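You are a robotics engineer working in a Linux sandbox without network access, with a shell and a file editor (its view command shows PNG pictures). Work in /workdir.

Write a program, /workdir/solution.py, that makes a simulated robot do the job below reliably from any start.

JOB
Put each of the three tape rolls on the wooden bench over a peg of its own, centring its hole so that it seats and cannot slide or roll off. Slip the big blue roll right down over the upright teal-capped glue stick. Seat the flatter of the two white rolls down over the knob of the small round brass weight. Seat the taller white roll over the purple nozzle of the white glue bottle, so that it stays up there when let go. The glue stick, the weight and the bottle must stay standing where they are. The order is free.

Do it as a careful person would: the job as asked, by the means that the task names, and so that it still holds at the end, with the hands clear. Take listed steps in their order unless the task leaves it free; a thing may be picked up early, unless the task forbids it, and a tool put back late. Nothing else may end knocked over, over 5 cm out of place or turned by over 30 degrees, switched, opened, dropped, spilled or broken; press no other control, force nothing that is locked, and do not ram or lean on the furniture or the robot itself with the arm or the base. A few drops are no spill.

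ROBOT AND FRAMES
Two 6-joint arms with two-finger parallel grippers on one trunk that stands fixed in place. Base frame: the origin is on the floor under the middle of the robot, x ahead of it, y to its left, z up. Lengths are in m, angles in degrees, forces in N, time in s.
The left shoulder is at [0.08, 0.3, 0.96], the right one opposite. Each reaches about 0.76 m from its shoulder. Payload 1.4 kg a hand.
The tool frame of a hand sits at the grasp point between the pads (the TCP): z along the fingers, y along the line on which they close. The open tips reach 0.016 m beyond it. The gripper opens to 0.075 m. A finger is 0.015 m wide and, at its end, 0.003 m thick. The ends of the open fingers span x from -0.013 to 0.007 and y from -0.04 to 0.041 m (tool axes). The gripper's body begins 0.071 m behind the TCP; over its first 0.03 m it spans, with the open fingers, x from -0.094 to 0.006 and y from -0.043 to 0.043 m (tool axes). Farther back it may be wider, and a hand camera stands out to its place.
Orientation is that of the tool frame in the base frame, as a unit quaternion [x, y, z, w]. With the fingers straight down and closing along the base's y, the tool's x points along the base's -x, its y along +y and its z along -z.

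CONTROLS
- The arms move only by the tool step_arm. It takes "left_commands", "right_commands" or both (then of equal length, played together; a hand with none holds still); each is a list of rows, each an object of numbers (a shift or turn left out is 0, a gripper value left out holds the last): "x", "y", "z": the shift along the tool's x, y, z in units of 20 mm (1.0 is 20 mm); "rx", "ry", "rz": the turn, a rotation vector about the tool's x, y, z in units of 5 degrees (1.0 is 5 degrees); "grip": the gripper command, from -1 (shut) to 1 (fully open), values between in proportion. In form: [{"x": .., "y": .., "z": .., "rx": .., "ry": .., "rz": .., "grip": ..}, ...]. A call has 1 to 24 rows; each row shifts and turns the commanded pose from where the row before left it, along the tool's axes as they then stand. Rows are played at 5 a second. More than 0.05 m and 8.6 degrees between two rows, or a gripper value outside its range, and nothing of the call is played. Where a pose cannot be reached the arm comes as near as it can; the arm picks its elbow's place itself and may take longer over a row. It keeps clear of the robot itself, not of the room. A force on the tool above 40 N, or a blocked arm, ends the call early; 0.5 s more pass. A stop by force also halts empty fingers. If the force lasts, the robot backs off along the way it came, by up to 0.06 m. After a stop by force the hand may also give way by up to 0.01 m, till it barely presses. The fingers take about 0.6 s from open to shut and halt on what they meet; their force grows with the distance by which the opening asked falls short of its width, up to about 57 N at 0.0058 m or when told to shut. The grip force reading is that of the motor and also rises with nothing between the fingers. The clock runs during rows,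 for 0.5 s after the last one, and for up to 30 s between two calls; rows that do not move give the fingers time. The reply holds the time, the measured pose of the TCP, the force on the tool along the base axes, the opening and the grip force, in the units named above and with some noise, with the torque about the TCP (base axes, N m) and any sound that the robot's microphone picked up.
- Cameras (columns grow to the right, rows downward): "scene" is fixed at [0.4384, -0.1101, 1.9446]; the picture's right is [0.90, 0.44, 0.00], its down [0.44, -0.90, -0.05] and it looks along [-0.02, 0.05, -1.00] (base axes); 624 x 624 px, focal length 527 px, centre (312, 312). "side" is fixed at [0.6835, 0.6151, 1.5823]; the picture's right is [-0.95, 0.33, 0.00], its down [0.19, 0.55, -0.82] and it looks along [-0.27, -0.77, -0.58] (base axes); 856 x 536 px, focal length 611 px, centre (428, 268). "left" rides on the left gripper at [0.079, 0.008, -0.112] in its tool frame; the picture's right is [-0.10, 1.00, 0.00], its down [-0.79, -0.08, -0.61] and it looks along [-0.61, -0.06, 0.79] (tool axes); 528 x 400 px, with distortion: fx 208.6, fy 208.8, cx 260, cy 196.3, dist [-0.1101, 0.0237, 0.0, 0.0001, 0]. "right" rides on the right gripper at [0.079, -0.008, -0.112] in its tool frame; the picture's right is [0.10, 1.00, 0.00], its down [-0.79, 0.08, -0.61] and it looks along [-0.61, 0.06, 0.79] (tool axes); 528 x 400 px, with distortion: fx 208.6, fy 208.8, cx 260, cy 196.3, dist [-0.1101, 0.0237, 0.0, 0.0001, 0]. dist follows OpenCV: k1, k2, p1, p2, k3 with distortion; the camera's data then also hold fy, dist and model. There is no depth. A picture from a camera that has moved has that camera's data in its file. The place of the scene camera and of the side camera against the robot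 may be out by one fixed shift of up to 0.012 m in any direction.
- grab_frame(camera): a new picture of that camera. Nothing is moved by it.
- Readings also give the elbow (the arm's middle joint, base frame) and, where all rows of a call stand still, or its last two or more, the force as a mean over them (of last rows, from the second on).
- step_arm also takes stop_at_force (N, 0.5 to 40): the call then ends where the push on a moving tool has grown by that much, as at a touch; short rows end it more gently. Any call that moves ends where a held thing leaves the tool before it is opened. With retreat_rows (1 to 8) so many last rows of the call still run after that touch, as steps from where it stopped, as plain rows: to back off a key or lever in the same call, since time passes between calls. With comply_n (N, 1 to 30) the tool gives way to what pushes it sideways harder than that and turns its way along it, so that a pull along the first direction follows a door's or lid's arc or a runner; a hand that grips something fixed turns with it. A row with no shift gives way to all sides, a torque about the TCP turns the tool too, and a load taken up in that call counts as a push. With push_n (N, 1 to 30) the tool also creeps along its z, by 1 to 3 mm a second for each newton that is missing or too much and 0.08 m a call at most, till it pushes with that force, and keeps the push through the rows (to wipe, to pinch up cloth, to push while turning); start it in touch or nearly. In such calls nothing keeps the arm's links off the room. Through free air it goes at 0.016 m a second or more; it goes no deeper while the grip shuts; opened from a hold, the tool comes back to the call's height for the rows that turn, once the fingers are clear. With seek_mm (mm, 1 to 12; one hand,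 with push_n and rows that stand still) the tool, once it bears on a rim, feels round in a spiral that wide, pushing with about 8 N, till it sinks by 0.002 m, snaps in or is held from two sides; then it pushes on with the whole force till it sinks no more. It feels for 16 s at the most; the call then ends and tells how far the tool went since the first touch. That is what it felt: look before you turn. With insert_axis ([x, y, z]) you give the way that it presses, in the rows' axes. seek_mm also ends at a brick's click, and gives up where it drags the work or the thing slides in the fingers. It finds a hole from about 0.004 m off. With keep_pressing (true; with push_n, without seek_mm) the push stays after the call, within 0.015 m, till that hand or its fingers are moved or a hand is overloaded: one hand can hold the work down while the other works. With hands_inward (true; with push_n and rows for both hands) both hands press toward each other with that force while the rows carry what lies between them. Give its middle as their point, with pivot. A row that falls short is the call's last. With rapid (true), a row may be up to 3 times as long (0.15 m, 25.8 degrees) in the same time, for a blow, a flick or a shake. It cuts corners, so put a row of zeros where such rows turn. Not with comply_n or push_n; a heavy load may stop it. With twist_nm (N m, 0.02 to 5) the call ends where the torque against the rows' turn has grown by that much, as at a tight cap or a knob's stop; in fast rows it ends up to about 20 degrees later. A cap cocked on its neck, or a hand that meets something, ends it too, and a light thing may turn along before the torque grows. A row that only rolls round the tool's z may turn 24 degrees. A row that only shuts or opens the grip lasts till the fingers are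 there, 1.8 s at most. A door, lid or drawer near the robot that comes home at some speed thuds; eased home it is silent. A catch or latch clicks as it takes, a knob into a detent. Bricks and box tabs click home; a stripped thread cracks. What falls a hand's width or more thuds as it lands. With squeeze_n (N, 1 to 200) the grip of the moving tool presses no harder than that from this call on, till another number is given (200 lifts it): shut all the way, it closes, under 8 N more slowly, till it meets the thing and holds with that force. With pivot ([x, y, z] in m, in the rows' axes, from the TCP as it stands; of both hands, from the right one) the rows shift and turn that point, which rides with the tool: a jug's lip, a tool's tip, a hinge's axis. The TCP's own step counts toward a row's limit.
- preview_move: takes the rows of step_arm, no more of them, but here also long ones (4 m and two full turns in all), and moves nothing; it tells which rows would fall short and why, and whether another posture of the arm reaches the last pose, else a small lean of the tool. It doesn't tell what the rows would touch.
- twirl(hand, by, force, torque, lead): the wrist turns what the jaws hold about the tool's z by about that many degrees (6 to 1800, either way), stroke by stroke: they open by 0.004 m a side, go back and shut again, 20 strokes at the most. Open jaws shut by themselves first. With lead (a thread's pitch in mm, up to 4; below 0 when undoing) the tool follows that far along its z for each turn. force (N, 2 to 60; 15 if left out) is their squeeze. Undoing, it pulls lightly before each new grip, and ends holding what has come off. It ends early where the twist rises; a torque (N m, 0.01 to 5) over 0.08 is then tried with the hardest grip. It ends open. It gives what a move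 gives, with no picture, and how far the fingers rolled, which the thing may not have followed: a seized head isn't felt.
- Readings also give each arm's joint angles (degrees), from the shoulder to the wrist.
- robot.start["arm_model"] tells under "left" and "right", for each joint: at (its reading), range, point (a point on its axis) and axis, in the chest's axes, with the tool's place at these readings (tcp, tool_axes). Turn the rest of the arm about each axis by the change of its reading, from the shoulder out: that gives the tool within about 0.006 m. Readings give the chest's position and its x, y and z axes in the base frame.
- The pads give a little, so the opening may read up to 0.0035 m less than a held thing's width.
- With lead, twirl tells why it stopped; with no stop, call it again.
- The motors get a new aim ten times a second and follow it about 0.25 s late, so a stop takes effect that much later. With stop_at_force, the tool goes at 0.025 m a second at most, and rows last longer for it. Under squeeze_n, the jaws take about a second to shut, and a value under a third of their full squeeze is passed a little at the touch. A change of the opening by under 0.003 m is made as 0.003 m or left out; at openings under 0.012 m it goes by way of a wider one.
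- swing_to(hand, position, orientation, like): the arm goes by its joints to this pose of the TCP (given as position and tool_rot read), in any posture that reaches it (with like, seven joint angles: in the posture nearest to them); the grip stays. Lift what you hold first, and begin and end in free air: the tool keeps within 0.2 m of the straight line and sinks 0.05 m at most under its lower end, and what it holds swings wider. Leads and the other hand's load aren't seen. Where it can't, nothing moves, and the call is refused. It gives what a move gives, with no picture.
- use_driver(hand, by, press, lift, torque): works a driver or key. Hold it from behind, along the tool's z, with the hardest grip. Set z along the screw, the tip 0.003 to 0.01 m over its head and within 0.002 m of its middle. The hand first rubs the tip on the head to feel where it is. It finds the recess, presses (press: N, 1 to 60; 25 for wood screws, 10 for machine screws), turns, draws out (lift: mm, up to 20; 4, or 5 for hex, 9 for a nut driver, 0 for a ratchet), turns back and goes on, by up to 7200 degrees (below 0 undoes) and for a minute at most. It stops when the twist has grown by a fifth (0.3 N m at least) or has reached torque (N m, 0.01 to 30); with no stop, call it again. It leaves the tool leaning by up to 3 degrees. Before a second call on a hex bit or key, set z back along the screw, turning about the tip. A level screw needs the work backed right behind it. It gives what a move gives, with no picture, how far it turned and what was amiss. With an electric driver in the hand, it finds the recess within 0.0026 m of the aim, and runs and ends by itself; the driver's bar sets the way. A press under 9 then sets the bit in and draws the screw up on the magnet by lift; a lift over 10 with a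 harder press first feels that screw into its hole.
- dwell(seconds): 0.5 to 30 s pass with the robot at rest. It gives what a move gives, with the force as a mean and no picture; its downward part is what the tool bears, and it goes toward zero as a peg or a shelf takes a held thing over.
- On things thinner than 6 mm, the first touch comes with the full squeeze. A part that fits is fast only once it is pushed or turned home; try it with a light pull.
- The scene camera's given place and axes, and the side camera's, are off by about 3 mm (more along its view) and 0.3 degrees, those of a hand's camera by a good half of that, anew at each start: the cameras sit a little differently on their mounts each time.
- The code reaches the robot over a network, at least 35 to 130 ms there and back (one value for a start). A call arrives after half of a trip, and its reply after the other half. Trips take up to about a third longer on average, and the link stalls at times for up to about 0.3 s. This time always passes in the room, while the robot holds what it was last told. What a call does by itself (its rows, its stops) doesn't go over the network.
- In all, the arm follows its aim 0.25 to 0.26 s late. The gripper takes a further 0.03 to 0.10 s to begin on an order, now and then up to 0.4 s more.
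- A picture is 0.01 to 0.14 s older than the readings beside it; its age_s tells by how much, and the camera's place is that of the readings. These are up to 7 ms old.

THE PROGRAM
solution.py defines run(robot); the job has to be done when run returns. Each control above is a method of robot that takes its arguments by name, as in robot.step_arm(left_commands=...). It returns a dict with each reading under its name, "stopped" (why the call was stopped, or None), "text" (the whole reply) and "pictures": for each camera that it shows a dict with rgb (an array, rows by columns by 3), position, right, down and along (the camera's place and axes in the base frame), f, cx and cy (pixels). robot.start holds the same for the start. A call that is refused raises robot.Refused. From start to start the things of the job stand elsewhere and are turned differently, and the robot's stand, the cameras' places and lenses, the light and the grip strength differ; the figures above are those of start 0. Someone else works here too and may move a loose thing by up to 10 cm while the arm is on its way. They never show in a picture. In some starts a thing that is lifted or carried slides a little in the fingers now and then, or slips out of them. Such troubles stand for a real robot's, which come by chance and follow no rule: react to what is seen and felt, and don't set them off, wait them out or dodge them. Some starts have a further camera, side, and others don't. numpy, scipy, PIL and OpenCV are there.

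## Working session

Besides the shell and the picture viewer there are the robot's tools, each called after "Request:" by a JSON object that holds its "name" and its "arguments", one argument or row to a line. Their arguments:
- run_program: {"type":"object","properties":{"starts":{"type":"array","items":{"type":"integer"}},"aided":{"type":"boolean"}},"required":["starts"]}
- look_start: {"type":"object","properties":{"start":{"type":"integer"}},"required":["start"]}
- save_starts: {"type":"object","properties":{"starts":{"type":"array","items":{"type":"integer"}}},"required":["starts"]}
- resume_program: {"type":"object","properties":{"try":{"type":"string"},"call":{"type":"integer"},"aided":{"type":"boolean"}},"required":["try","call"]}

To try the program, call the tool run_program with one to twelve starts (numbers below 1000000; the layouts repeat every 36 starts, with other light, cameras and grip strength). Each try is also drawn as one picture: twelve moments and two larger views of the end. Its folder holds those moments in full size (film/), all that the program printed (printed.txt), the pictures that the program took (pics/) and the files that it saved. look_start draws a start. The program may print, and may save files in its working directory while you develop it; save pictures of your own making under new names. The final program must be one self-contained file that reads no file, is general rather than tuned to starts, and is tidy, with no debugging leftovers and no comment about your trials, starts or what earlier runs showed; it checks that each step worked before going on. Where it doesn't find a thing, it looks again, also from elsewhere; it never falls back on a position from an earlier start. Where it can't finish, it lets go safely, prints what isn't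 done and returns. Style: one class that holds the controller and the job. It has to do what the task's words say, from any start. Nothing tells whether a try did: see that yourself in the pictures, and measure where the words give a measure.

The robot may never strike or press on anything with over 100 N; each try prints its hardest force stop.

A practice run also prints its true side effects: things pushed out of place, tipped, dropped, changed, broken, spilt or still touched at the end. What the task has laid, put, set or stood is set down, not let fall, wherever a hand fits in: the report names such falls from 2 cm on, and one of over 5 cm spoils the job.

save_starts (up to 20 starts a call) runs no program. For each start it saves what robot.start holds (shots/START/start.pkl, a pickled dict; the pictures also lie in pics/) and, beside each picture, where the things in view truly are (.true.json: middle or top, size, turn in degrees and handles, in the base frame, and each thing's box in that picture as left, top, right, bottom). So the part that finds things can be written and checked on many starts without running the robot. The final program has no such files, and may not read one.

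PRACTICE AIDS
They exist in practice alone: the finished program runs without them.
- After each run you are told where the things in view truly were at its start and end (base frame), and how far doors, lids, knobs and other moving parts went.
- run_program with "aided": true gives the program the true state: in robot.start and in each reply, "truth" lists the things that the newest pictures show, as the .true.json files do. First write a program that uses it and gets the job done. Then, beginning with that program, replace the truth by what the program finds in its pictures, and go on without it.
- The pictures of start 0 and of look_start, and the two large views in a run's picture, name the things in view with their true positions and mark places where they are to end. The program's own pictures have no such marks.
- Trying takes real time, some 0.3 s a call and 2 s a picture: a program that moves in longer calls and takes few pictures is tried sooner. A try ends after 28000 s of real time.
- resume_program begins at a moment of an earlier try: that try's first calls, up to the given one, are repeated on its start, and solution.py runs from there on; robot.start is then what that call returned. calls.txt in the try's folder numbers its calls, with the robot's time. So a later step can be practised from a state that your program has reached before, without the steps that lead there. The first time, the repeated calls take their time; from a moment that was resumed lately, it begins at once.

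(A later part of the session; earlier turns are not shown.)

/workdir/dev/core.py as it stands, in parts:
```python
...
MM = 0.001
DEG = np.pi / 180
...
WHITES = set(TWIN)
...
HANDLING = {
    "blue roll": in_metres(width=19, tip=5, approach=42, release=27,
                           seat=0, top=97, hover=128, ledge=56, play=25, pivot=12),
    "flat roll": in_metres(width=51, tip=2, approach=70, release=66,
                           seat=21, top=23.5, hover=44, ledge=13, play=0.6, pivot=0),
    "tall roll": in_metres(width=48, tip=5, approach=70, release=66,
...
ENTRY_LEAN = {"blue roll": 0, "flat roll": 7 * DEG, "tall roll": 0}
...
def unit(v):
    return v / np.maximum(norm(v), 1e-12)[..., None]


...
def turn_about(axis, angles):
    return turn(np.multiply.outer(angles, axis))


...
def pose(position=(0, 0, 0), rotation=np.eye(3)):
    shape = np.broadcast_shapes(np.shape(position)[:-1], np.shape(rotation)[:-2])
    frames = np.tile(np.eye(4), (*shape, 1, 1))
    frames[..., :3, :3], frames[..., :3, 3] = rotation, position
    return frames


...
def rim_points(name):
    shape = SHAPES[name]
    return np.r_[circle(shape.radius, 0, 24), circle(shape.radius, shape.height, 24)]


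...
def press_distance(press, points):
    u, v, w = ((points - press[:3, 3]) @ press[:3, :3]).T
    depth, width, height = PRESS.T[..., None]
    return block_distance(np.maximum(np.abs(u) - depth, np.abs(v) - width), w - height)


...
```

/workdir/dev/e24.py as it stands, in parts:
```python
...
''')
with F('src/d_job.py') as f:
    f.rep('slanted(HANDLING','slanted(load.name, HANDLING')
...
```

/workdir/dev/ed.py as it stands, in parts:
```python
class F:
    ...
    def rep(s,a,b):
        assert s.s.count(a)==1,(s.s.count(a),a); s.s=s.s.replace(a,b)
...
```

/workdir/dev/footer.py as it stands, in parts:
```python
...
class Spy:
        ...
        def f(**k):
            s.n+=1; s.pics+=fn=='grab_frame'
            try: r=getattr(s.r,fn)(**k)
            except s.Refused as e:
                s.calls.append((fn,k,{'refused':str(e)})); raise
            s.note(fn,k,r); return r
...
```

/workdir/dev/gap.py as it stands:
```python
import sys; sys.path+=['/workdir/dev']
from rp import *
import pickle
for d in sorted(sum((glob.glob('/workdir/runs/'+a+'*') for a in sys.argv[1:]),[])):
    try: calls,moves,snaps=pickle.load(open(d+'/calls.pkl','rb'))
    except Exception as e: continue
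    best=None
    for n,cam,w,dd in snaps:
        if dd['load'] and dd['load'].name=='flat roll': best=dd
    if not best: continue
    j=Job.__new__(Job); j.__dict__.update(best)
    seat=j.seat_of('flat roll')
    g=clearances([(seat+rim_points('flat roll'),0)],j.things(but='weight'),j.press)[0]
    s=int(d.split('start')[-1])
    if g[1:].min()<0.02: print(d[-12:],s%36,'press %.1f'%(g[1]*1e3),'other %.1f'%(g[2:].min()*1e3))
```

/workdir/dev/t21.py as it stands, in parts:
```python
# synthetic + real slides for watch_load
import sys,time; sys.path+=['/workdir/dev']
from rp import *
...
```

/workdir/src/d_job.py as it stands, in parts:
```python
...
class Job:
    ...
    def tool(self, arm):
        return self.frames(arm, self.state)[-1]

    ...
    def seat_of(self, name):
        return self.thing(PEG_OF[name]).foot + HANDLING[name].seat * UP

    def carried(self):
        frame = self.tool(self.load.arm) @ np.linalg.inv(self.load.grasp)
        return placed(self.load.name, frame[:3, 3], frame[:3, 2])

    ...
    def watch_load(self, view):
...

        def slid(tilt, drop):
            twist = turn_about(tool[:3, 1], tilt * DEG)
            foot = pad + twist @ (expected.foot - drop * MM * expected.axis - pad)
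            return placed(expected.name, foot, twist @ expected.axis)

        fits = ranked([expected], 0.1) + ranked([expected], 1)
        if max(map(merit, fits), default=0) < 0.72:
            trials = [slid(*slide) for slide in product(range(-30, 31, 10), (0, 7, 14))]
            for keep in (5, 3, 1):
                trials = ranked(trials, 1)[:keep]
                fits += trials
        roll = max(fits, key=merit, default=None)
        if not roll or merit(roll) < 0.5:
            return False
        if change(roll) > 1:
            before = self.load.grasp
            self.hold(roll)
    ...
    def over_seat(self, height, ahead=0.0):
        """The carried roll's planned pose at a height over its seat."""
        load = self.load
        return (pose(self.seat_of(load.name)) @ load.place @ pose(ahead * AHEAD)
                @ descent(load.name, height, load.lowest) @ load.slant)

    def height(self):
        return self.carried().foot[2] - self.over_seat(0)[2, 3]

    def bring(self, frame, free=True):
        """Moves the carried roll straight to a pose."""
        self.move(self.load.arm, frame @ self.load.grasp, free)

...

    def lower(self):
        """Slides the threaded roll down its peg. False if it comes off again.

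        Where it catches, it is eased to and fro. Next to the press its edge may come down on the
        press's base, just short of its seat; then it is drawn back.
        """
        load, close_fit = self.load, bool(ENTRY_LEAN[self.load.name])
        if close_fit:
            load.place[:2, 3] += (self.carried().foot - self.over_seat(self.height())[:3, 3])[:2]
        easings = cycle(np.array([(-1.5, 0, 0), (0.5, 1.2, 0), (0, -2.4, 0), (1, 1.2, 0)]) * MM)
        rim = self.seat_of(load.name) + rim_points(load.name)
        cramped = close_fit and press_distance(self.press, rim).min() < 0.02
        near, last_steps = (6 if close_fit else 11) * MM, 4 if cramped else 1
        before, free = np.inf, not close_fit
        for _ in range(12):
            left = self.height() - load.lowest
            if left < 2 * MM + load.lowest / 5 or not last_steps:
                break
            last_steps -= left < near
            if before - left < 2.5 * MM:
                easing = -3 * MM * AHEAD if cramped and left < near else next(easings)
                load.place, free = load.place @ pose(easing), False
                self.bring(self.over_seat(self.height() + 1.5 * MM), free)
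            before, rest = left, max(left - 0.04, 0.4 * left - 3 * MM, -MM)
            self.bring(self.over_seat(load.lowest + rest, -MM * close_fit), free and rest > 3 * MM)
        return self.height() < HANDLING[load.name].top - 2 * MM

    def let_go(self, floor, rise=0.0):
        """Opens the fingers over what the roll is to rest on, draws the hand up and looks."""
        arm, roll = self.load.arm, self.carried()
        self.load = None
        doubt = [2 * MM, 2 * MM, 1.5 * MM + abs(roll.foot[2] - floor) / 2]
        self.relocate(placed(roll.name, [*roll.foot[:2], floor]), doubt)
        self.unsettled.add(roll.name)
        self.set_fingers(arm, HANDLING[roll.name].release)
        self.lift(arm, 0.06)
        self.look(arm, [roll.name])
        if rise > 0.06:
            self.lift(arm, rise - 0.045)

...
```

```bash
cd /workdir && python3 - <<'E'
import sys; sys.path.insert(0,'/workdir/dev')
from ed import *
with F('src/d_job.py') as f:
    f.rep("""        def slid(tilt, drop):
            twist = turn_about(tool[:3, 1], tilt * DEG)
""","""        def slid(tilt, drop, droop):
            hinge = unit(np.cross(expected.axis, expected.foot - pad))
            twist = turn_about(tool[:3, 1], tilt * DEG) @ turn_about(hinge, droop * DEG)
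""")
    f.rep("""            trials = [slid(*slide) for slide in product(range(-30, 31, 10), (0, 7, 14))]
""","""            droops = [0] if expected.name in WHITES else [0, 9]
            trials = [slid(*slide) for slide in product(range(-30, 31, 10), (0, 7, 14), droops)]
""")
E
python3 build.py; export OMP_NUM_THREADS=1 OPENBLAS_NUM_THREADS=1; python3 dev/t21.py blue v | cut -c1-130
```

```text
033_start1012 54 True ['blue:.94/1.0/.9'] inhand [20.6 43.2 30.8] pitch 44.4 side 8.2 tilt 1  [-2.2  0.  -0.5] [-2.2  0.4  0.3]
033_start1012 58 True ['blue:.95/1.0/.9'] inhand [20.8 43.8 30.3] pitch 44.3 side 8.0 tilt 2  [-2.5  0.3 -0.7] [-2.4  0.5  0.3]
033_start1012 62 True ['blue:.94/1.0/.9'] inhand [20.6 43.3 30.8] pitch 44.2 side 8.0 tilt 2  [-2.5 -0.2 -0.9] [-2.4  0.5  0.3]
033_start1012 78 True ['blue:.95/1.0/.9'] inhand [20.7 43.3 30.5] pitch 44.3 side 7.7 tilt 2  [-2.4  0.5 -0.9] [-2.5  0.7  0.4]
033_start1012 80 True ['blue:.96/1.0/.9'] inhand [20.5 43.2 30.8] pitch 44.1 side 7.6 tilt 9  [-2.9  0.6  0.5] [-2.6  0.7  0.4]
028_start101 22 True ['blue:.95/1.0/.9'] inhand [13.1 41.8 38.3] pitch 22.2 side 9.7 tilt 4  [-2.5  0.4 -0.1] [-2.3 -0.5  0.5]
026_start764 73 True ['blue:.93/1.0/.9'] inhand [ 17.4 -45.   27. ] pitch 40.0 side -3.6 ti  [ 6.8 -0.8  3.9] [ 6.  -0.2  0.4]
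026_start800 77 True ['blue:.91/1.0/.9'] inhand [ 17.8 -43.9  28.3] pitch 38.4 side -4.9 ti  [0.1 2.5 0.2] [-0.4  3.2  0.5]
024_start77 22 True ['blue:.98/1.0/.8'] inhand [ 12.  -46.1  18.5] pitch 40.1 side 0.3 til  [-4.3 -0.5 -0.6] [-4.3  0.3  0.7]
017_start40 53 True ['blue:.95/.9/.9'] inhand [12.9 44.3 34.5] pitch 31.7 side 4.1 tilt 2  [-2.9 -1.2 -0.5] [-2.9 -1.1  0.5]
017_start46 22 True ['blue:.93/1.0/.9'] inhand [18.2 43.6 32.5] pitch 35.8 side 6.4 tilt 2  [ 3.9 -4.7 -0.2] [ 4.7 -5.   0.8]
92 good 91 lost 0 wrong 1 398s
[[ 1.   6.1  5.5 12.6  0.8 14.6  8.4]]
```

Request:
{"name": "run_program", "arguments": {
  "starts": [1020,1021,1022,1023,1024,1025,1026,1027,1028,1029,1030,1031],
  "aided": true
}}

```text
start 1020: the program ran to its end; ended at 255 s after 116 calls; force stops 0; side effects: none; picture: runs/034_start1020/film.png
truly, at the start (base frame, m): masking tape middle [0.528, 0.142, 0.892], turned 161.0 degrees; glue stick middle [0.55, 0.031, 0.928], turned 33.0 degrees; narrow tape roll middle [0.489, -0.051, 0.886], turned -115.0 degrees; brass paper weight middle [0.661, -0.242, 0.902], turned -23.0 degrees; medium tape roll middle [0.479, -0.204, 0.892], turned -165.0 degrees; glue bottle middle [0.668, -0.155, 0.967], turned 149.0 degrees; light pad middle [0.61, 0.41, 0.888], turned -90.0 degrees; light pad key middle [0.52, 0.562, 0.897], slid to -0.0 (shut 0.0, open 0.002); right press bench drawer middle [0.608, 0.033, 0.741], slid to 0.0 (shut 0.0, open 0.385)
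truly, at the end (base frame, m): masking tape middle [0.55, 0.039, 0.892], turned 172.0 degrees; glue stick middle [0.55, 0.031, 0.928], turned 33.0 degrees; narrow tape roll middle [0.659, -0.242, 0.907], turned -120.0 degrees; brass paper weight middle [0.661, -0.242, 0.902], turned -23.0 degrees; medium tape roll middle [0.671, -0.154, 1.042], turned -156.0 degrees; glue bottle middle [0.668, -0.155, 0.967], turned 149.0 degrees; light pad middle [0.61, 0.41, 0.888], turned -90.0 degrees; light pad key middle [0.52, 0.562, 0.897], slid to -0.0 (shut 0.0, open 0.002)
truly, parts that move: light pad key slides from 0 (shut) to 2 (open) mm: -0 at the start, -0 to -0 on the way, -0 at the end; right press bench drawer slides from 0 (shut) to 385 (open) mm: 0 at the start, 0 to 0 on the way, 0 at the end; screw press platen slides from 0 (shut) to 60 (open) mm: 0 at the start, 0 to 0 on the way, 0 at the end; screw press bar turns from 0 (shut) to 200 (open) degrees: 0 at the start, 0 to 0 on the way, 0 at the end
Setback: the blue roll has left the fingers.
  at call 21 seat
calls 116 pics 42 t 254.8 real 340

start 1021: the program ran to its end; ended at 207 s after 98 calls; force stops 0; side effects: none; picture: runs/034_start1021/film.png
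truly, at the start (base frame, m): masking tape middle [0.551, 0.228, 0.892], turned -25.0 degrees; glue stick middle [0.516, 0.112, 0.928], turned 36.0 degrees; narrow tape roll middle [0.417, 0.029, 0.886], turned -81.0 degrees; brass paper weight middle [0.575, -0.064, 0.902], turned -39.0 degrees; medium tape roll middle [0.429, -0.076, 0.892], turned -44.0 degrees; glue bottle middle [0.554, -0.286, 0.967], turned 74.0 degrees; light pad middle [0.61, 0.51, 0.888], turned -90.0 degrees; right press bench drawer middle [0.608, 0.133, 0.741], slid to 0.0 (shut 0.0, open 0.385); light pad key middle [0.52, 0.662, 0.897], slid to -0.0 (shut 0.0, open 0.002)
truly, at the end (base frame, m): masking tape middle [0.515, 0.118, 0.892], turned -49.0 degrees; glue stick middle [0.516, 0.112, 0.928], turned 36.0 degrees; narrow tape roll middle [0.574, -0.066, 0.907], turned -100.0 degrees; brass paper weight middle [0.575, -0.064, 0.902], turned -39.0 degrees; medium tape roll middle [0.555, -0.287, 1.042], turned -73.0 degrees; glue bottle middle [0.554, -0.286, 0.967], turned 74.0 degrees; light pad middle [0.61, 0.51, 0.888], turned -90.0 degrees
truly, parts that move: right press bench drawer slides from 0 (shut) to 385 (open) mm: 0 at the start, 0 to 0 on the way, 0 at the end; light pad key slides from 0 (shut) to 2 (open) mm: -0 at the start, -0 to -0 on the way, -0 at the end; screw press platen slides from 0 (shut) to 60 (open) mm: 0 at the start, 0 to 0 on the way, 0 at the end; screw press bar turns from 0 (shut) to 200 (open) degrees: 0 at the start, 0 to 0 on the way, 0 at the end
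calls 98 pics 34 t 206.7 real 315

start 1022: the program ran to its end; ended at 203 s after 95 calls; force stops 0; side effects: none; picture: runs/034_start1022/film.png
truly, at the start (base frame, m): masking tape middle [0.47, 0.116, 0.892], turned -83.0 degrees; glue stick middle [0.546, 0.009, 0.928], turned 100.0 degrees; narrow tape roll middle [0.404, -0.023, 0.886], turned -17.0 degrees; brass paper weight middle [0.524, -0.114, 0.902], turned -136.0 degrees; medium tape roll middle [0.408, -0.128, 0.892], turned -54.0 degrees; glue bottle middle [0.55, -0.273, 0.967], turned 119.0 degrees; light pad middle [0.56, 0.46, 0.888], turned -90.0 degrees; light pad key middle [0.47, 0.612, 0.897], slid to -0.0 (shut 0.0, open 0.002); right press bench drawer middle [0.558, 0.083, 0.741], slid to 0.0 (shut 0.0, open 0.385)
truly, at the end (base frame, m): masking tape middle [0.544, 0.014, 0.892], turned -79.0 degrees; glue stick middle [0.546, 0.009, 0.928], turned 100.0 degrees; narrow tape roll middle [0.525, -0.114, 0.907], turned -34.0 degrees; brass paper weight middle [0.524, -0.114, 0.902], turned -136.0 degrees; medium tape roll middle [0.552, -0.273, 1.042], turned -76.0 degrees; glue bottle middle [0.55, -0.273, 0.967], turned 119.0 degrees; light pad middle [0.56, 0.46, 0.888], turned -90.0 degrees
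truly, parts that move: light pad key slides from 0 (shut) to 2 (open) mm: -0 at the start, -0 to -0 on the way, -0 at the end; right press bench drawer slides from 0 (shut) to 385 (open) mm: 0 at the start, 0 to 0 on the way, 0 at the end; screw press platen slides from 0 (shut) to 60 (open) mm: 0 at the start, 0 to 0 on the way, 0 at the end; screw press bar turns from 0 (shut) to 200 (open) degrees: 0 at the start, 0 to 0 on the way, 0 at the end
calls 95 pics 35 t 202.5 real 317

start 1023: the program ran to its end; ended at 230 s after 109 calls; force stops 0; side effects: none; picture: runs/034_start1023/film.png
truly, at the start (base frame, m): masking tape middle [0.501, 0.143, 0.892], turned 120.0 degrees; glue stick middle [0.659, 0.072, 0.928], turned 114.0 degrees; narrow tape roll middle [0.44, -0.018, 0.886], turned 176.0 degrees; brass paper weight middle [0.68, -0.134, 0.902], turned 31.0 degrees; medium tape roll middle [0.526, -0.176, 0.892], turned 82.0 degrees; glue bottle middle [0.531, -0.083, 0.967], turned 129.0 degrees; light pad middle [0.61, 0.51, 0.888], turned -90.0 degrees; right press bench drawer middle [0.608, 0.133, 0.741], slid to 0.0 (shut 0.0, open 0.385)
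truly, at the end (base frame, m): masking tape middle [0.648, 0.072, 0.892], turned 98.0 degrees; glue stick middle [0.659, 0.072, 0.928], turned 114.0 degrees; narrow tape roll middle [0.68, -0.134, 0.909], turned 154.0 degrees; brass paper weight middle [0.68, -0.134, 0.902], turned 30.0 degrees; medium tape roll middle [0.531, -0.082, 1.042], turned 71.0 degrees; glue bottle middle [0.531, -0.083, 0.967], turned 129.0 degrees; light pad middle [0.61, 0.51, 0.888], turned -90.0 degrees
truly, parts that move: right press bench drawer slides from 0 (shut) to 385 (open) mm: 0 at the start, 0 to 0 on the way, 0 at the end; screw press platen slides from 0 (shut) to 60 (open) mm: 0 at the start, 0 to 0 on the way, 0 at the end; screw press bar turns from 0 (shut) to 200 (open) degrees: 0 at the start, 0 to 0 on the way, 0 at the end
calls 109 pics 41 t 229.7 real 313

start 1024: the program ran to its end; ended at 206 s after 96 calls; force stops 0; side effects: none; picture: runs/034_start1024/film.png
truly, at the start (base frame, m): masking tape middle [0.543, 0.222, 0.892], turned 26.0 degrees; glue stick middle [0.604, 0.033, 0.928], turned -94.0 degrees; narrow tape roll middle [0.435, 0.014, 0.886], turned -146.0 degrees; brass paper weight middle [0.577, -0.173, 0.902], turned 135.0 degrees; medium tape roll middle [0.49, -0.077, 0.892], turned 62.0 degrees; glue bottle middle [0.588, -0.288, 0.967], turned 60.0 degrees; light pad middle [0.61, 0.51, 0.888], turned -90.0 degrees; right press bench drawer middle [0.608, 0.133, 0.741], slid to 0.0 (shut 0.0, open 0.385); light pad key middle [0.52, 0.662, 0.897], slid to -0.0 (shut 0.0, open 0.002)
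truly, at the end (base frame, m): masking tape middle [0.606, 0.037, 0.892], turned 18.0 degrees; glue stick middle [0.604, 0.033, 0.928], turned -94.0 degrees; narrow tape roll middle [0.578, -0.173, 0.907], turned -173.0 degrees; brass paper weight middle [0.577, -0.173, 0.902], turned 135.0 degrees; medium tape roll middle [0.591, -0.287, 1.042], turned 38.0 degrees; glue bottle middle [0.588, -0.288, 0.967], turned 60.0 degrees; light pad middle [0.61, 0.51, 0.888], turned -90.0 degrees
truly, parts that move: right press bench drawer slides from 0 (shut) to 385 (open) mm: 0 at the start, 0 to 0 on the way, 0 at the end; light pad key slides from 0 (shut) to 2 (open) mm: -0 at the start, -0 to -0 on the way, -0 at the end; screw press platen slides from 0 (shut) to 60 (open) mm: 0 at the start, 0 to 0 on the way, 0 at the end; screw press bar turns from 0 (shut) to 200 (open) degrees: 0 at the start, 0 to 0 on the way, 0 at the end
calls 96 pics 34 t 205.7 real 283

start 1025: the program ran to its end; ended at 210 s after 99 calls; force stops 0; side effects: none; picture: runs/034_start1025/film.png
truly, at the start (base frame, m): masking tape middle [0.547, 0.167, 0.892], turned 98.0 degrees; glue stick middle [0.572, -0.013, 0.928], turned -157.0 degrees; narrow tape roll middle [0.48, -0.081, 0.886], turned 83.0 degrees; brass paper weight middle [0.493, 0.053, 0.902], turned 168.0 degrees; medium tape roll middle [0.499, -0.218, 0.892], turned -117.0 degrees; glue bottle middle [0.627, -0.205, 0.967], turned 176.0 degrees; light pad middle [0.61, 0.51, 0.888], turned -90.0 degrees; right press bench drawer middle [0.608, 0.133, 0.741], slid to 0.0 (shut 0.0, open 0.385)
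truly, at the end (base frame, m): masking tape middle [0.567, -0.019, 0.892], turned 99.0 degrees; glue stick middle [0.572, -0.013, 0.928], turned -157.0 degrees; narrow tape roll middle [0.492, 0.052, 0.907], turned 94.0 degrees; brass paper weight middle [0.493, 0.053, 0.902], turned 168.0 degrees; medium tape roll middle [0.626, -0.206, 1.042], turned -118.0 degrees; glue bottle middle [0.627, -0.205, 0.967], turned 176.0 degrees; light pad middle [0.61, 0.51, 0.888], turned -90.0 degrees
truly, parts that move: right press bench drawer slides from 0 (shut) to 385 (open) mm: 0 at the start, 0 to 0 on the way, 0 at the end; screw press platen slides from 0 (shut) to 60 (open) mm: 0 at the start, 0 to 0 on the way, 0 at the end; screw press bar turns from 0 (shut) to 200 (open) degrees: 0 at the start, 0 to 0 on the way, 0 at the end
calls 99 pics 37 t 209.6 real 309

start 1026: the program ran to its end; ended at 218 s after 107 calls; force stops 0; side effects: none; picture: runs/034_start1026/film.png
truly, at the start (base frame, m): masking tape middle [0.496, 0.248, 0.892], turned 151.0 degrees; glue stick middle [0.565, 0.12, 0.928], turned -129.0 degrees; narrow tape roll middle [0.45, -0.022, 0.886], turned 11.0 degrees; brass paper weight middle [0.573, -0.02, 0.902], turned -16.0 degrees; medium tape roll middle [0.425, -0.138, 0.892], turned 85.0 degrees; glue bottle middle [0.658, -0.149, 0.967], turned 128.0 degrees; light pad middle [0.61, 0.51, 0.888], turned -90.0 degrees; right press bench drawer middle [0.608, 0.133, 0.741], slid to 0.0 (shut 0.0, open 0.385); light pad key middle [0.52, 0.662, 0.897], slid to -0.0 (shut 0.0, open 0.002)
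truly, at the end (base frame, m): masking tape middle [0.56, 0.115, 0.892], turned 137.0 degrees; glue stick middle [0.565, 0.12, 0.928], turned -129.0 degrees; narrow tape roll middle [0.573, -0.021, 0.907], turned 4.0 degrees; brass paper weight middle [0.574, -0.02, 0.902], turned -16.0 degrees; medium tape roll middle [0.658, -0.149, 1.042], turned 95.0 degrees; glue bottle middle [0.658, -0.149, 0.967], turned 128.0 degrees
truly, parts that move: right press bench drawer slides from 0 (shut) to 385 (open) mm: 0 at the start, 0 to 0 on the way, 0 at the end; light pad key slides from 0 (shut) to 2 (open) mm: -0 at the start, -0 to -0 on the way, -0 at the end; screw press platen slides from 0 (shut) to 60 (open) mm: 0 at the start, 0 to 0 on the way, 0 at the end; screw press bar turns from 0 (shut) to 200 (open) degrees: 0 at the start, 0 to 0 on the way, 0 at the end
calls 107 pics 37 t 218.2 real 301

start 1027: the program ran to its end; ended at 237 s after 100 calls; force stops 0; side effects: none; picture: runs/034_start1027/film.png
truly, at the start (base frame, m): masking tape middle [0.504, 0.221, 0.892], turned -77.0 degrees; glue stick middle [0.609, 0.197, 0.928], turned -165.0 degrees; narrow tape roll middle [0.541, 0.096, 0.886], turned 114.0 degrees; brass paper weight middle [0.63, -0.042, 0.902], turned 137.0 degrees; medium tape roll middle [0.49, -0.159, 0.892], turned -89.0 degrees; glue bottle middle [0.593, -0.13, 0.967], turned -9.0 degrees; right press bench drawer middle [0.558, 0.183, 0.741], slid to 0.0 (shut 0.0, open 0.385); light pad middle [0.56, 0.56, 0.888], turned -90.0 degrees; silicone release board middle [0.75, 0.255, 0.88], turned 0.0 degrees
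truly, at the end (base frame, m): masking tape middle [0.608, 0.193, 0.893], turned -89.0 degrees; glue stick middle [0.609, 0.197, 0.928], turned -165.0 degrees; narrow tape roll middle [0.625, -0.038, 0.907], turned 116.0 degrees; brass paper weight middle [0.628, -0.041, 0.902], turned 137.0 degrees; medium tape roll middle [0.589, -0.13, 1.042], turned -93.0 degrees; glue bottle middle [0.593, -0.13, 0.967], turned -9.0 degrees; light pad middle [0.56, 0.56, 0.888], turned -90.0 degrees
truly, parts that move: right press bench drawer slides from 0 (shut) to 385 (open) mm: 0 at the start, 0 to 0 on the way, 0 at the end; screw press platen slides from 0 (shut) to 60 (open) mm: 0 at the start, 0 to 0 on the way, 0 at the end; screw press bar turns from 0 (shut) to 200 (open) degrees: 0 at the start, 0 to 0 on the way, 0 at the end
calls 100 pics 34 t 236.7 real 366

start 1028: the program ran to its end; ended at 220 s after 103 calls; force stops 0; side effects: none; picture: runs/034_start1028/film.png
truly, at the start (base frame, m): masking tape middle [0.558, 0.241, 0.892], turned -27.0 degrees; glue stick middle [0.439, 0.101, 0.928], turned 31.0 degrees; narrow tape roll middle [0.383, 0.006, 0.886], turned -30.0 degrees; brass paper weight middle [0.591, -0.086, 0.902], turned -179.0 degrees; medium tape roll middle [0.383, -0.199, 0.892], turned -96.0 degrees; glue bottle middle [0.518, -0.291, 0.967], turned 174.0 degrees; light pad middle [0.56, 0.51, 0.888], turned -90.0 degrees; right press bench drawer middle [0.558, 0.133, 0.741], slid to 0.0 (shut 0.0, open 0.385)
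truly, at the end (base frame, m): masking tape middle [0.439, 0.096, 0.892], turned -40.0 degrees; glue stick middle [0.439, 0.101, 0.928], turned 31.0 degrees; narrow tape roll middle [0.591, -0.086, 0.907], turned -52.0 degrees; brass paper weight middle [0.591, -0.086, 0.902], turned -179.0 degrees; medium tape roll middle [0.519, -0.291, 1.042], turned -111.0 degrees; glue bottle middle [0.518, -0.291, 0.967], turned 173.0 degrees; light pad middle [0.56, 0.51, 0.888], turned -90.0 degrees
truly, parts that move: right press bench drawer slides from 0 (shut) to 385 (open) mm: 0 at the start, 0 to 0 on the way, 0 at the end; screw press platen slides from 0 (shut) to 60 (open) mm: 0 at the start, 0 to 0 on the way, 0 at the end; screw press bar turns from 0 (shut) to 200 (open) degrees: 0 at the start, 0 to 0 on the way, 0 at the end
calls 103 pics 35 t 220.1 real 346

start 1029: the program ran to its end; ended at 213 s after 100 calls; force stops 0; side effects: none; picture: runs/034_start1029/film.png
truly, at the start (base frame, m): masking tape middle [0.542, 0.271, 0.892], turned 22.0 degrees; glue stick middle [0.579, 0.164, 0.928], turned 121.0 degrees; narrow tape roll middle [0.399, 0.101, 0.886], turned -23.0 degrees; brass paper weight middle [0.436, 0.008, 0.902], turned -142.0 degrees; medium tape roll middle [0.375, -0.143, 0.892], turned -110.0 degrees; glue bottle middle [0.547, 0.006, 0.967], turned -153.0 degrees; right press bench drawer middle [0.558, 0.183, 0.741], slid to 0.0 (shut 0.0, open 0.385); light pad middle [0.56, 0.56, 0.888], turned -90.0 degrees; silicone release board middle [0.75, 0.255, 0.88], turned 0.0 degrees
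truly, at the end (base frame, m): masking tape middle [0.576, 0.16, 0.892], turned 11.0 degrees; glue stick middle [0.579, 0.164, 0.928], turned 121.0 degrees; narrow tape roll middle [0.437, 0.007, 0.907], turned -19.0 degrees; brass paper weight middle [0.436, 0.008, 0.902], turned -142.0 degrees; medium tape roll middle [0.546, 0.006, 1.042], turned -99.0 degrees; glue bottle middle [0.547, 0.006, 0.967], turned -153.0 degrees; light pad middle [0.56, 0.56, 0.888], turned -90.0 degrees
truly, parts that move: right press bench drawer slides from 0 (shut) to 385 (open) mm: 0 at the start, 0 to 0 on the way, 0 at the end; screw press platen slides from 0 (shut) to 60 (open) mm: 0 at the start, 0 to 0 on the way, 0 at the end; screw press bar turns from 0 (shut) to 200 (open) degrees: 0 at the start, 0 to 0 on the way, 0 at the end
calls 100 pics 35 t 212.4 real 296

start 1030: the program ran to its end; ended at 230 s after 103 calls; force stops 0; side effects: none; picture: runs/034_start1030/film.png
truly, at the start (base frame, m): masking tape middle [0.585, 0.191, 0.892], turned -176.0 degrees; glue stick middle [0.546, 0.074, 0.928], turned 88.0 degrees; narrow tape roll middle [0.417, -0.068, 0.886], turned 41.0 degrees; brass paper weight middle [0.649, 0.036, 0.902], turned -28.0 degrees; medium tape roll middle [0.507, -0.139, 0.892], turned -84.0 degrees; glue bottle middle [0.585, -0.175, 0.967], turned 158.0 degrees; light pad middle [0.61, 0.51, 0.888], turned -90.0 degrees; right press bench drawer middle [0.608, 0.133, 0.741], slid to 0.0 (shut 0.0, open 0.385); light pad key middle [0.52, 0.662, 0.897], slid to -0.0 (shut 0.0, open 0.002)
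truly, at the end (base frame, m): masking tape middle [0.547, 0.079, 0.892], turned 163.0 degrees; glue stick middle [0.546, 0.074, 0.928], turned 88.0 degrees; narrow tape roll middle [0.648, 0.036, 0.907], turned 38.0 degrees; brass paper weight middle [0.649, 0.036, 0.902], turned -28.0 degrees; medium tape roll middle [0.584, -0.175, 1.042], turned -91.0 degrees; glue bottle middle [0.585, -0.175, 0.967], turned 158.0 degrees; light pad middle [0.61, 0.51, 0.888], turned -90.0 degrees
truly, parts that move: right press bench drawer slides from 0 (shut) to 385 (open) mm: 0 at the start, 0 to 0 on the way, 0 at the end; light pad key slides from 0 (shut) to 2 (open) mm: -0 at the start, -0 to -0 on the way, -0 at the end; screw press platen slides from 0 (shut) to 60 (open) mm: 0 at the start, 0 to 0 on the way, 0 at the end; screw press bar turns from 0 (shut) to 200 (open) degrees: 0 at the start, 0 to 0 on the way, 0 at the end
calls 103 pics 36 t 229.9 real 342

start 1031: the program ran to its end; ended at 223 s after 108 calls; force stops 0; side effects: none; picture: runs/034_start1031/film.png
truly, at the start (base frame, m): masking tape middle [0.508, 0.142, 0.892], turned -123.0 degrees; glue stick middle [0.649, 0.044, 0.928], turned 117.0 degrees; narrow tape roll middle [0.423, 0.0, 0.886], turned -135.0 degrees; brass paper weight middle [0.663, -0.042, 0.902], turned -92.0 degrees; medium tape roll middle [0.54, -0.248, 0.892], turned -133.0 degrees; glue bottle middle [0.509, -0.09, 0.967], turned 129.0 degrees; light pad middle [0.61, 0.51, 0.888], turned -90.0 degrees; right press bench drawer middle [0.608, 0.133, 0.741], slid to 0.0 (shut 0.0, open 0.385)
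truly, at the end (base frame, m): masking tape middle [0.639, 0.054, 0.892], turned -107.0 degrees; glue stick middle [0.649, 0.044, 0.928], turned 117.0 degrees; narrow tape roll middle [0.663, -0.042, 0.907], turned -130.0 degrees; brass paper weight middle [0.663, -0.042, 0.902], turned -92.0 degrees; medium tape roll middle [0.509, -0.089, 1.042], turned -114.0 degrees; glue bottle middle [0.509, -0.09, 0.967], turned 129.0 degrees; light pad middle [0.61, 0.51, 0.888], turned -90.0 degrees
truly, parts that move: right press bench drawer slides from 0 (shut) to 385 (open) mm: 0 at the start, 0 to 0 on the way, 0 at the end; screw press platen slides from 0 (shut) to 60 (open) mm: 0 at the start, 0 to 0 on the way, 0 at the end; screw press bar turns from 0 (shut) to 200 (open) degrees: 0 at the start, 0 to 0 on the way, 0 at the end
calls 108 pics 37 t 222.9 real 296
```

```bash
cd /workdir && python3 dev/gap.py 032 033 034; python3 dev/rel.py flat 034_start1023 034_start1027; cp -r src src_v7; python3 - <<'E'
import sys; sys.path.insert(0,'/workdir/dev')
from ed import *
s=open('src/d_job.py').read()
a=s.index('    def lower(self):'); b=s.index('    def let_go(self')
new='''    def lower(self):
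        """Slides the threaded roll down its peg, easing it where it catches.

        False if it comes off again.
        """
        load, close_fit = self.load, bool(ENTRY_LEAN[self.load.name])
        if close_fit:
            load.place[:2, 3] += (self.carried().foot - self.over_seat(self.height())[:3, 3])[:2]
        easings = cycle(np.array([(-1.5, 0, 0), (0.5, 1.2, 0), (0, -2.4, 0), (1, 1.2, 0)]) * MM)
        before, free = np.inf, not close_fit
        for _ in range(12):
            left = self.height() - load.lowest
            if left < 2 * MM + load.lowest / 5 or before < (6 if close_fit else 11) * MM:
                break
            if before - left < 2.5 * MM:
                load.place, free = load.place @ pose(next(easings)), False
                self.bring(self.over_seat(self.height() + 1.5 * MM), free)
            before, rest = left, max(left - 0.04, 0.4 * left - 3 * MM, -MM)
            self.bring(self.over_seat(load.lowest + rest, -MM * close_fit), free and rest > 3 * MM)
        if close_fit:
            self.clear_press()
        return self.height() < HANDLING[load.name].top - 2 * MM

    def clear_press(self):
        """Draws the lowered roll away from the press, if its edge may have come down on that."""
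        load = self.load
        gap = press_distance(self.press, self.seat_of(load.name) + rim_points(load.name)).min()
        for back in (3 * MM, 6 * MM):
            if self.height() < 8 * MM and gap < (0.02 if self.height() > 2 * MM else 0.007):
                self.bring(pose(-back * self.press[:3, 0]) @ self.over_seat(0, -MM), free=False)

'''
open('src/d_job.py','w').write(s[:a]+new+s[b:])
E
awk 'length>100{print FILENAME": "FNR}' src/*.py; python3 build.py
```

```text
032_start132 24 press 15.2 other 141.6
032_start147 3 press 3.6 other 46.1
032_start159 15 press 12.6 other 93.0
032_start163 19 press 8.9 other 36.4
032_start195 15 press 13.1 other 93.4
032_start199 19 press 1.7 other 37.0
33_start1011 3 press 17.5 other 45.2
34_start1020 12 press 19.1 other 28.5
34_start1023 15 press 1.9 other 93.4
34_start1027 19 press 0.6 other 37.1
art1023 #90:-6,-2,55/11 -5,-2,54/13 -7,-1,51/12 -7,-2,51/12 -1,0,39/11 0,0,28/4 1,0,25/2 0,0,25/2 0,0,24/4 -1,0,24/3 G#104:0,0,23/5 ry 124.0 wy 30.0
art1027 #57:-7,3,51/13 -1,0,40/11 0,0,28/5 0,0,24/2 0,0,24/5 0,0,24/3* -1,1,23/4* -3,3,22/2 G#67:-3,3,21/0 ry 339.0 wy 137.0
```

Request:
{"name": "run_program", "arguments": {
  "starts": [231,267,303,339,235,271,307,183],
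  "aided": true
}}

```text
start 231: the program ran to its end; ended at 329 s after 156 calls; force stops 0; side effects: none; picture: runs/035_start231/film.png
truly, at the start (base frame, m): masking tape middle [0.501, 0.143, 0.892], turned 120.0 degrees; glue stick middle [0.659, 0.072, 0.928], turned 114.0 degrees; narrow tape roll middle [0.44, -0.018, 0.886], turned 176.0 degrees; brass paper weight middle [0.68, -0.134, 0.902], turned 31.0 degrees; medium tape roll middle [0.526, -0.176, 0.892], turned 82.0 degrees; glue bottle middle [0.531, -0.083, 0.967], turned 129.0 degrees; light pad middle [0.61, 0.51, 0.888], turned -90.0 degrees; right press bench drawer middle [0.608, 0.133, 0.741], slid to 0.0 (shut 0.0, open 0.385); light pad key middle [0.52, 0.662, 0.897], slid to -0.0 (shut 0.0, open 0.002)
truly, at the end (base frame, m): masking tape middle [0.646, 0.072, 0.892], turned 83.0 degrees; glue stick middle [0.659, 0.072, 0.928], turned 114.0 degrees; narrow tape roll middle [0.68, -0.134, 0.909], turned 154.0 degrees; brass paper weight middle [0.68, -0.134, 0.902], turned 30.0 degrees; medium tape roll middle [0.531, -0.085, 1.042], turned 71.0 degrees; glue bottle middle [0.531, -0.083, 0.967], turned 129.0 degrees; light pad middle [0.61, 0.51, 0.888], turned -90.0 degrees
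truly, parts that move: right press bench drawer slides from 0 (shut) to 385 (open) mm: 0 at the start, 0 to 0 on the way, 0 at the end; light pad key slides from 0 (shut) to 2 (open) mm: -0 at the start, -0 to -0 on the way, -0 at the end; screw press platen slides from 0 (shut) to 60 (open) mm: 0 at the start, 0 to 0 on the way, 0 at the end; screw press bar turns from 0 (shut) to 200 (open) degrees: 0 at the start, 0 to 0 on the way, 0 at the end
calls 156 pics 47 t 329.0 real 369

start 267: the program ran to its end; ended at 232 s after 104 calls; force stops 0; side effects: none; picture: runs/035_start267/film.png
truly, at the start (base frame, m): masking tape middle [0.501, 0.143, 0.892], turned 120.0 degrees; glue stick middle [0.659, 0.072, 0.928], turned 114.0 degrees; narrow tape roll middle [0.44, -0.018, 0.886], turned 176.0 degrees; brass paper weight middle [0.68, -0.134, 0.902], turned 31.0 degrees; medium tape roll middle [0.526, -0.176, 0.892], turned 82.0 degrees; glue bottle middle [0.531, -0.083, 0.967], turned 129.0 degrees; light pad middle [0.61, 0.51, 0.888], turned -90.0 degrees; right press bench drawer middle [0.608, 0.133, 0.741], slid to 0.0 (shut 0.0, open 0.385)
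truly, at the end (base frame, m): masking tape middle [0.648, 0.071, 0.892], turned 97.0 degrees; glue stick middle [0.659, 0.072, 0.928], turned 114.0 degrees; narrow tape roll middle [0.679, -0.134, 0.909], turned 154.0 degrees; brass paper weight middle [0.679, -0.134, 0.902], turned 30.0 degrees; medium tape roll middle [0.53, -0.084, 1.042], turned 71.0 degrees; glue bottle middle [0.531, -0.083, 0.967], turned 129.0 degrees; light pad middle [0.61, 0.51, 0.888], turned -90.0 degrees
truly, parts that move: right press bench drawer slides from 0 (shut) to 385 (open) mm: 0 at the start, 0 to 0 on the way, 0 at the end; screw press platen slides from 0 (shut) to 60 (open) mm: 0 at the start, 0 to 0 on the way, 0 at the end; screw press bar turns from 0 (shut) to 200 (open) degrees: 0 at the start, 0 to 0 on the way, 0 at the end
calls 104 pics 37 t 231.8 real 278

start 303: the program ran to its end; ended at 217 s after 102 calls; force stops 0; side effects: none; picture: runs/035_start303/film.png
truly, at the start (base frame, m): masking tape middle [0.501, 0.143, 0.892], turned 120.0 degrees; glue stick middle [0.659, 0.072, 0.928], turned 114.0 degrees; narrow tape roll middle [0.44, -0.018, 0.886], turned 176.0 degrees; brass paper weight middle [0.68, -0.134, 0.902], turned 31.0 degrees; medium tape roll middle [0.526, -0.176, 0.892], turned 82.0 degrees; glue bottle middle [0.531, -0.083, 0.967], turned 129.0 degrees; light pad middle [0.61, 0.51, 0.888], turned -90.0 degrees; right press bench drawer middle [0.608, 0.133, 0.741], slid to 0.0 (shut 0.0, open 0.385); light pad key middle [0.52, 0.662, 0.897], slid to -0.0 (shut 0.0, open 0.002)
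truly, at the end (base frame, m): masking tape middle [0.643, 0.072, 0.892], turned 100.0 degrees; glue stick middle [0.659, 0.072, 0.928], turned 114.0 degrees; narrow tape roll middle [0.68, -0.134, 0.909], turned 155.0 degrees; brass paper weight middle [0.68, -0.134, 0.902], turned 30.0 degrees; medium tape roll middle [0.532, -0.085, 1.042], turned 72.0 degrees; glue bottle middle [0.531, -0.083, 0.967], turned 129.0 degrees; light pad middle [0.61, 0.51, 0.888], turned -90.0 degrees
truly, parts that move: right press bench drawer slides from 0 (shut) to 385 (open) mm: 0 at the start, 0 to 0 on the way, 0 at the end; light pad key slides from 0 (shut) to 2 (open) mm: -0 at the start, -0 to -0 on the way, -0 at the end; screw press platen slides from 0 (shut) to 60 (open) mm: 0 at the start, 0 to 0 on the way, 0 at the end; screw press bar turns from 0 (shut) to 200 (open) degrees: 0 at the start, 0 to 0 on the way, 0 at the end
calls 102 pics 36 t 216.7 real 266

start 339: the program ran to its end; ended at 427 s after 166 calls; force stops 0; side effects: glue stick tipped; masking tape tipped; glue stick was pushed out of place; picture: runs/035_start339/film.png
truly, at the start (base frame, m): masking tape middle [0.501, 0.143, 0.892], turned 120.0 degrees; glue stick middle [0.659, 0.072, 0.928], turned 114.0 degrees; narrow tape roll middle [0.44, -0.018, 0.886], turned 176.0 degrees; brass paper weight middle [0.68, -0.134, 0.902], turned 31.0 degrees; medium tape roll middle [0.526, -0.176, 0.892], turned 82.0 degrees; glue bottle middle [0.531, -0.083, 0.967], turned 129.0 degrees; light pad middle [0.61, 0.51, 0.888], turned -90.0 degrees; right press bench drawer middle [0.608, 0.133, 0.741], slid to 0.0 (shut 0.0, open 0.385); light pad key middle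 [0.52, 0.662, 0.897], slid to -0.0 (shut 0.0, open 0.002)
truly, at the end (base frame, m): masking tape middle [0.597, 0.136, 0.934], turned 127.0 degrees; glue stick middle [0.634, 0.162, 0.902], turned -70.0 degrees; narrow tape roll middle [0.679, -0.134, 0.907], turned 154.0 degrees; brass paper weight middle [0.679, -0.134, 0.902], turned 30.0 degrees; medium tape roll middle [0.531, -0.082, 1.042], turned 71.0 degrees; glue bottle middle [0.531, -0.083, 0.967], turned 129.0 degrees; light pad middle [0.61, 0.51, 0.888], turned -90.0 degrees
truly, parts that move: right press bench drawer slides from 0 (shut) to 385 (open) mm: 0 at the start, 0 to 0 on the way, 0 at the end; light pad key slides from 0 (shut) to 2 (open) mm: -0 at the start, -0 to -0 on the way, -0 at the end; screw press platen slides from 0 (shut) to 60 (open) mm: 0 at the start, 0 to 0 on the way, 0 at the end; screw press bar turns from 0 (shut) to 200 (open) degrees: 0 at the start, 0 to 0 on the way, 0 at the end
Setback: the blue roll has left the fingers.
  at call 23 seat
Not done: the blue roll is not on the glue stick.
calls 166 pics 72 t 427.1 real 514

start 235: the program ran to its end; ended at 220 s after 95 calls; force stops 0; side effects: none; picture: runs/035_start235/film.png
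truly, at the start (base frame, m): masking tape middle [0.504, 0.221, 0.892], turned -77.0 degrees; glue stick middle [0.609, 0.197, 0.928], turned -165.0 degrees; narrow tape roll middle [0.541, 0.096, 0.886], turned 114.0 degrees; brass paper weight middle [0.63, -0.042, 0.902], turned 137.0 degrees; medium tape roll middle [0.49, -0.159, 0.892], turned -89.0 degrees; glue bottle middle [0.593, -0.13, 0.967], turned -9.0 degrees; right press bench drawer middle [0.558, 0.183, 0.741], slid to 0.0 (shut 0.0, open 0.385); light pad middle [0.56, 0.56, 0.888], turned -90.0 degrees; light pad key middle [0.47, 0.712, 0.897], slid to -0.0 (shut 0.0, open 0.002); silicone release board middle [0.75, 0.255, 0.88], turned 0.0 degrees
truly, at the end (base frame, m): masking tape middle [0.607, 0.193, 0.893], turned -89.0 degrees; glue stick middle [0.609, 0.197, 0.928], turned -165.0 degrees; narrow tape roll middle [0.629, -0.042, 0.909], turned 106.0 degrees; brass paper weight middle [0.63, -0.042, 0.902], turned 138.0 degrees; medium tape roll middle [0.596, -0.129, 1.042], turned -90.0 degrees; glue bottle middle [0.593, -0.13, 0.967], turned -9.0 degrees; light pad middle [0.56, 0.56, 0.888], turned -90.0 degrees
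truly, parts that move: right press bench drawer slides from 0 (shut) to 385 (open) mm: 0 at the start, 0 to 0 on the way, 0 at the end; light pad key slides from 0 (shut) to 2 (open) mm: -0 at the start, -0 to -0 on the way, -0 at the end; screw press platen slides from 0 (shut) to 60 (open) mm: 0 at the start, 0 to 0 on the way, 0 at the end; screw press bar turns from 0 (shut) to 200 (open) degrees: 0 at the start, 0 to 0 on the way, 0 at the end
calls 95 pics 34 t 220.0 real 307

start 271: the program ran to its end; ended at 226 s after 101 calls; force stops 0; side effects: none; picture: runs/035_start271/film.png
truly, at the start (base frame, m): masking tape middle [0.504, 0.221, 0.892], turned -77.0 degrees; glue stick middle [0.609, 0.197, 0.928], turned -165.0 degrees; narrow tape roll middle [0.541, 0.096, 0.886], turned 114.0 degrees; brass paper weight middle [0.63, -0.042, 0.902], turned 137.0 degrees; medium tape roll middle [0.49, -0.159, 0.892], turned -89.0 degrees; glue bottle middle [0.593, -0.13, 0.967], turned -9.0 degrees; right press bench drawer middle [0.558, 0.183, 0.741], slid to 0.0 (shut 0.0, open 0.385); light pad middle [0.56, 0.56, 0.888], turned -90.0 degrees; silicone release board middle [0.75, 0.255, 0.88], turned 0.0 degrees
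truly, at the end (base frame, m): masking tape middle [0.61, 0.204, 0.893], turned -78.0 degrees; glue stick middle [0.609, 0.197, 0.928], turned -165.0 degrees; narrow tape roll middle [0.626, -0.041, 0.907], turned 116.0 degrees; brass paper weight middle [0.629, -0.041, 0.902], turned 137.0 degrees; medium tape roll middle [0.592, -0.13, 1.042], turned -90.0 degrees; glue bottle middle [0.593, -0.13, 0.967], turned -9.0 degrees; light pad middle [0.56, 0.56, 0.888], turned -90.0 degrees
truly, parts that move: right press bench drawer slides from 0 (shut) to 385 (open) mm: 0 at the start, 0 to 0 on the way, 0 at the end; screw press platen slides from 0 (shut) to 60 (open) mm: 0 at the start, 0 to 0 on the way, 0 at the end; screw press bar turns from 0 (shut) to 200 (open) degrees: 0 at the start, 0 to 0 on the way, 0 at the end
calls 101 pics 35 t 225.7 real 326

start 307: the program ran to its end; ended at 223 s after 98 calls; force stops 0; side effects: none; picture: runs/035_start307/film.png
truly, at the start (base frame, m): masking tape middle [0.504, 0.221, 0.892], turned -77.0 degrees; glue stick middle [0.609, 0.197, 0.928], turned -165.0 degrees; narrow tape roll middle [0.541, 0.096, 0.886], turned 114.0 degrees; brass paper weight middle [0.63, -0.042, 0.902], turned 137.0 degrees; medium tape roll middle [0.49, -0.159, 0.892], turned -89.0 degrees; glue bottle middle [0.593, -0.13, 0.967], turned -9.0 degrees; right press bench drawer middle [0.558, 0.183, 0.741], slid to 0.0 (shut 0.0, open 0.385); light pad middle [0.56, 0.56, 0.888], turned -90.0 degrees; silicone release board middle [0.75, 0.255, 0.88], turned 0.0 degrees
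truly, at the end (base frame, m): masking tape middle [0.612, 0.204, 0.893], turned -77.0 degrees; glue stick middle [0.609, 0.197, 0.928], turned -165.0 degrees; narrow tape roll middle [0.626, -0.041, 0.907], turned 116.0 degrees; brass paper weight middle [0.629, -0.042, 0.902], turned 136.0 degrees; medium tape roll middle [0.593, -0.129, 1.042], turned -90.0 degrees; glue bottle middle [0.593, -0.13, 0.967], turned -9.0 degrees; light pad middle [0.56, 0.56, 0.888], turned -90.0 degrees
truly, parts that move: right press bench drawer slides from 0 (shut) to 385 (open) mm: 0 at the start, 0 to 0 on the way, 0 at the end; screw press platen slides from 0 (shut) to 60 (open) mm: 0 at the start, 0 to 0 on the way, 0 at the end; screw press bar turns from 0 (shut) to 200 (open) degrees: 0 at the start, 0 to 0 on the way, 0 at the end
calls 98 pics 34 t 222.8 real 312

start 183: the program ran to its end; ended at 233 s after 106 calls; force stops 0; side effects: none; picture: runs/035_start183/film.png
truly, at the start (base frame, m): masking tape middle [0.507, 0.066, 0.892], turned -65.0 degrees; glue stick middle [0.623, -0.053, 0.928], turned 76.0 degrees; narrow tape roll middle [0.417, -0.116, 0.886], turned -8.0 degrees; brass paper weight middle [0.678, -0.137, 0.902], turned 133.0 degrees; medium tape roll middle [0.529, -0.27, 0.892], turned -42.0 degrees; glue bottle middle [0.503, -0.138, 0.967], turned -113.0 degrees; light pad middle [0.61, 0.46, 0.888], turned -90.0 degrees; light pad key middle [0.52, 0.612, 0.897], slid to -0.0 (shut 0.0, open 0.002); right press bench drawer middle [0.608, 0.083, 0.741], slid to 0.0 (shut 0.0, open 0.385)
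truly, at the end (base frame, m): masking tape middle [0.619, -0.048, 0.892], turned -80.0 degrees; glue stick middle [0.623, -0.053, 0.928], turned 76.0 degrees; narrow tape roll middle [0.673, -0.138, 0.907], turned -10.0 degrees; brass paper weight middle [0.677, -0.137, 0.902], turned 133.0 degrees; medium tape roll middle [0.502, -0.139, 1.042], turned -26.0 degrees; glue bottle middle [0.503, -0.138, 0.967], turned -113.0 degrees; light pad middle [0.61, 0.46, 0.888], turned -90.0 degrees; light pad key middle [0.52, 0.612, 0.897], slid to -0.0 (shut 0.0, open 0.002)
truly, parts that move: light pad key slides from 0 (shut) to 2 (open) mm: -0 at the start, -0 to -0 on the way, -0 at the end; right press bench drawer slides from 0 (shut) to 385 (open) mm: 0 at the start, 0 to 0 on the way, 0 at the end; screw press platen slides from 0 (shut) to 60 (open) mm: 0 at the start, 0 to 0 on the way, 0 at the end; screw press bar turns from 0 (shut) to 200 (open) degrees: 0 at the start, 0 to 0 on the way, 0 at the end
calls 106 pics 36 t 232.8 real 287
```

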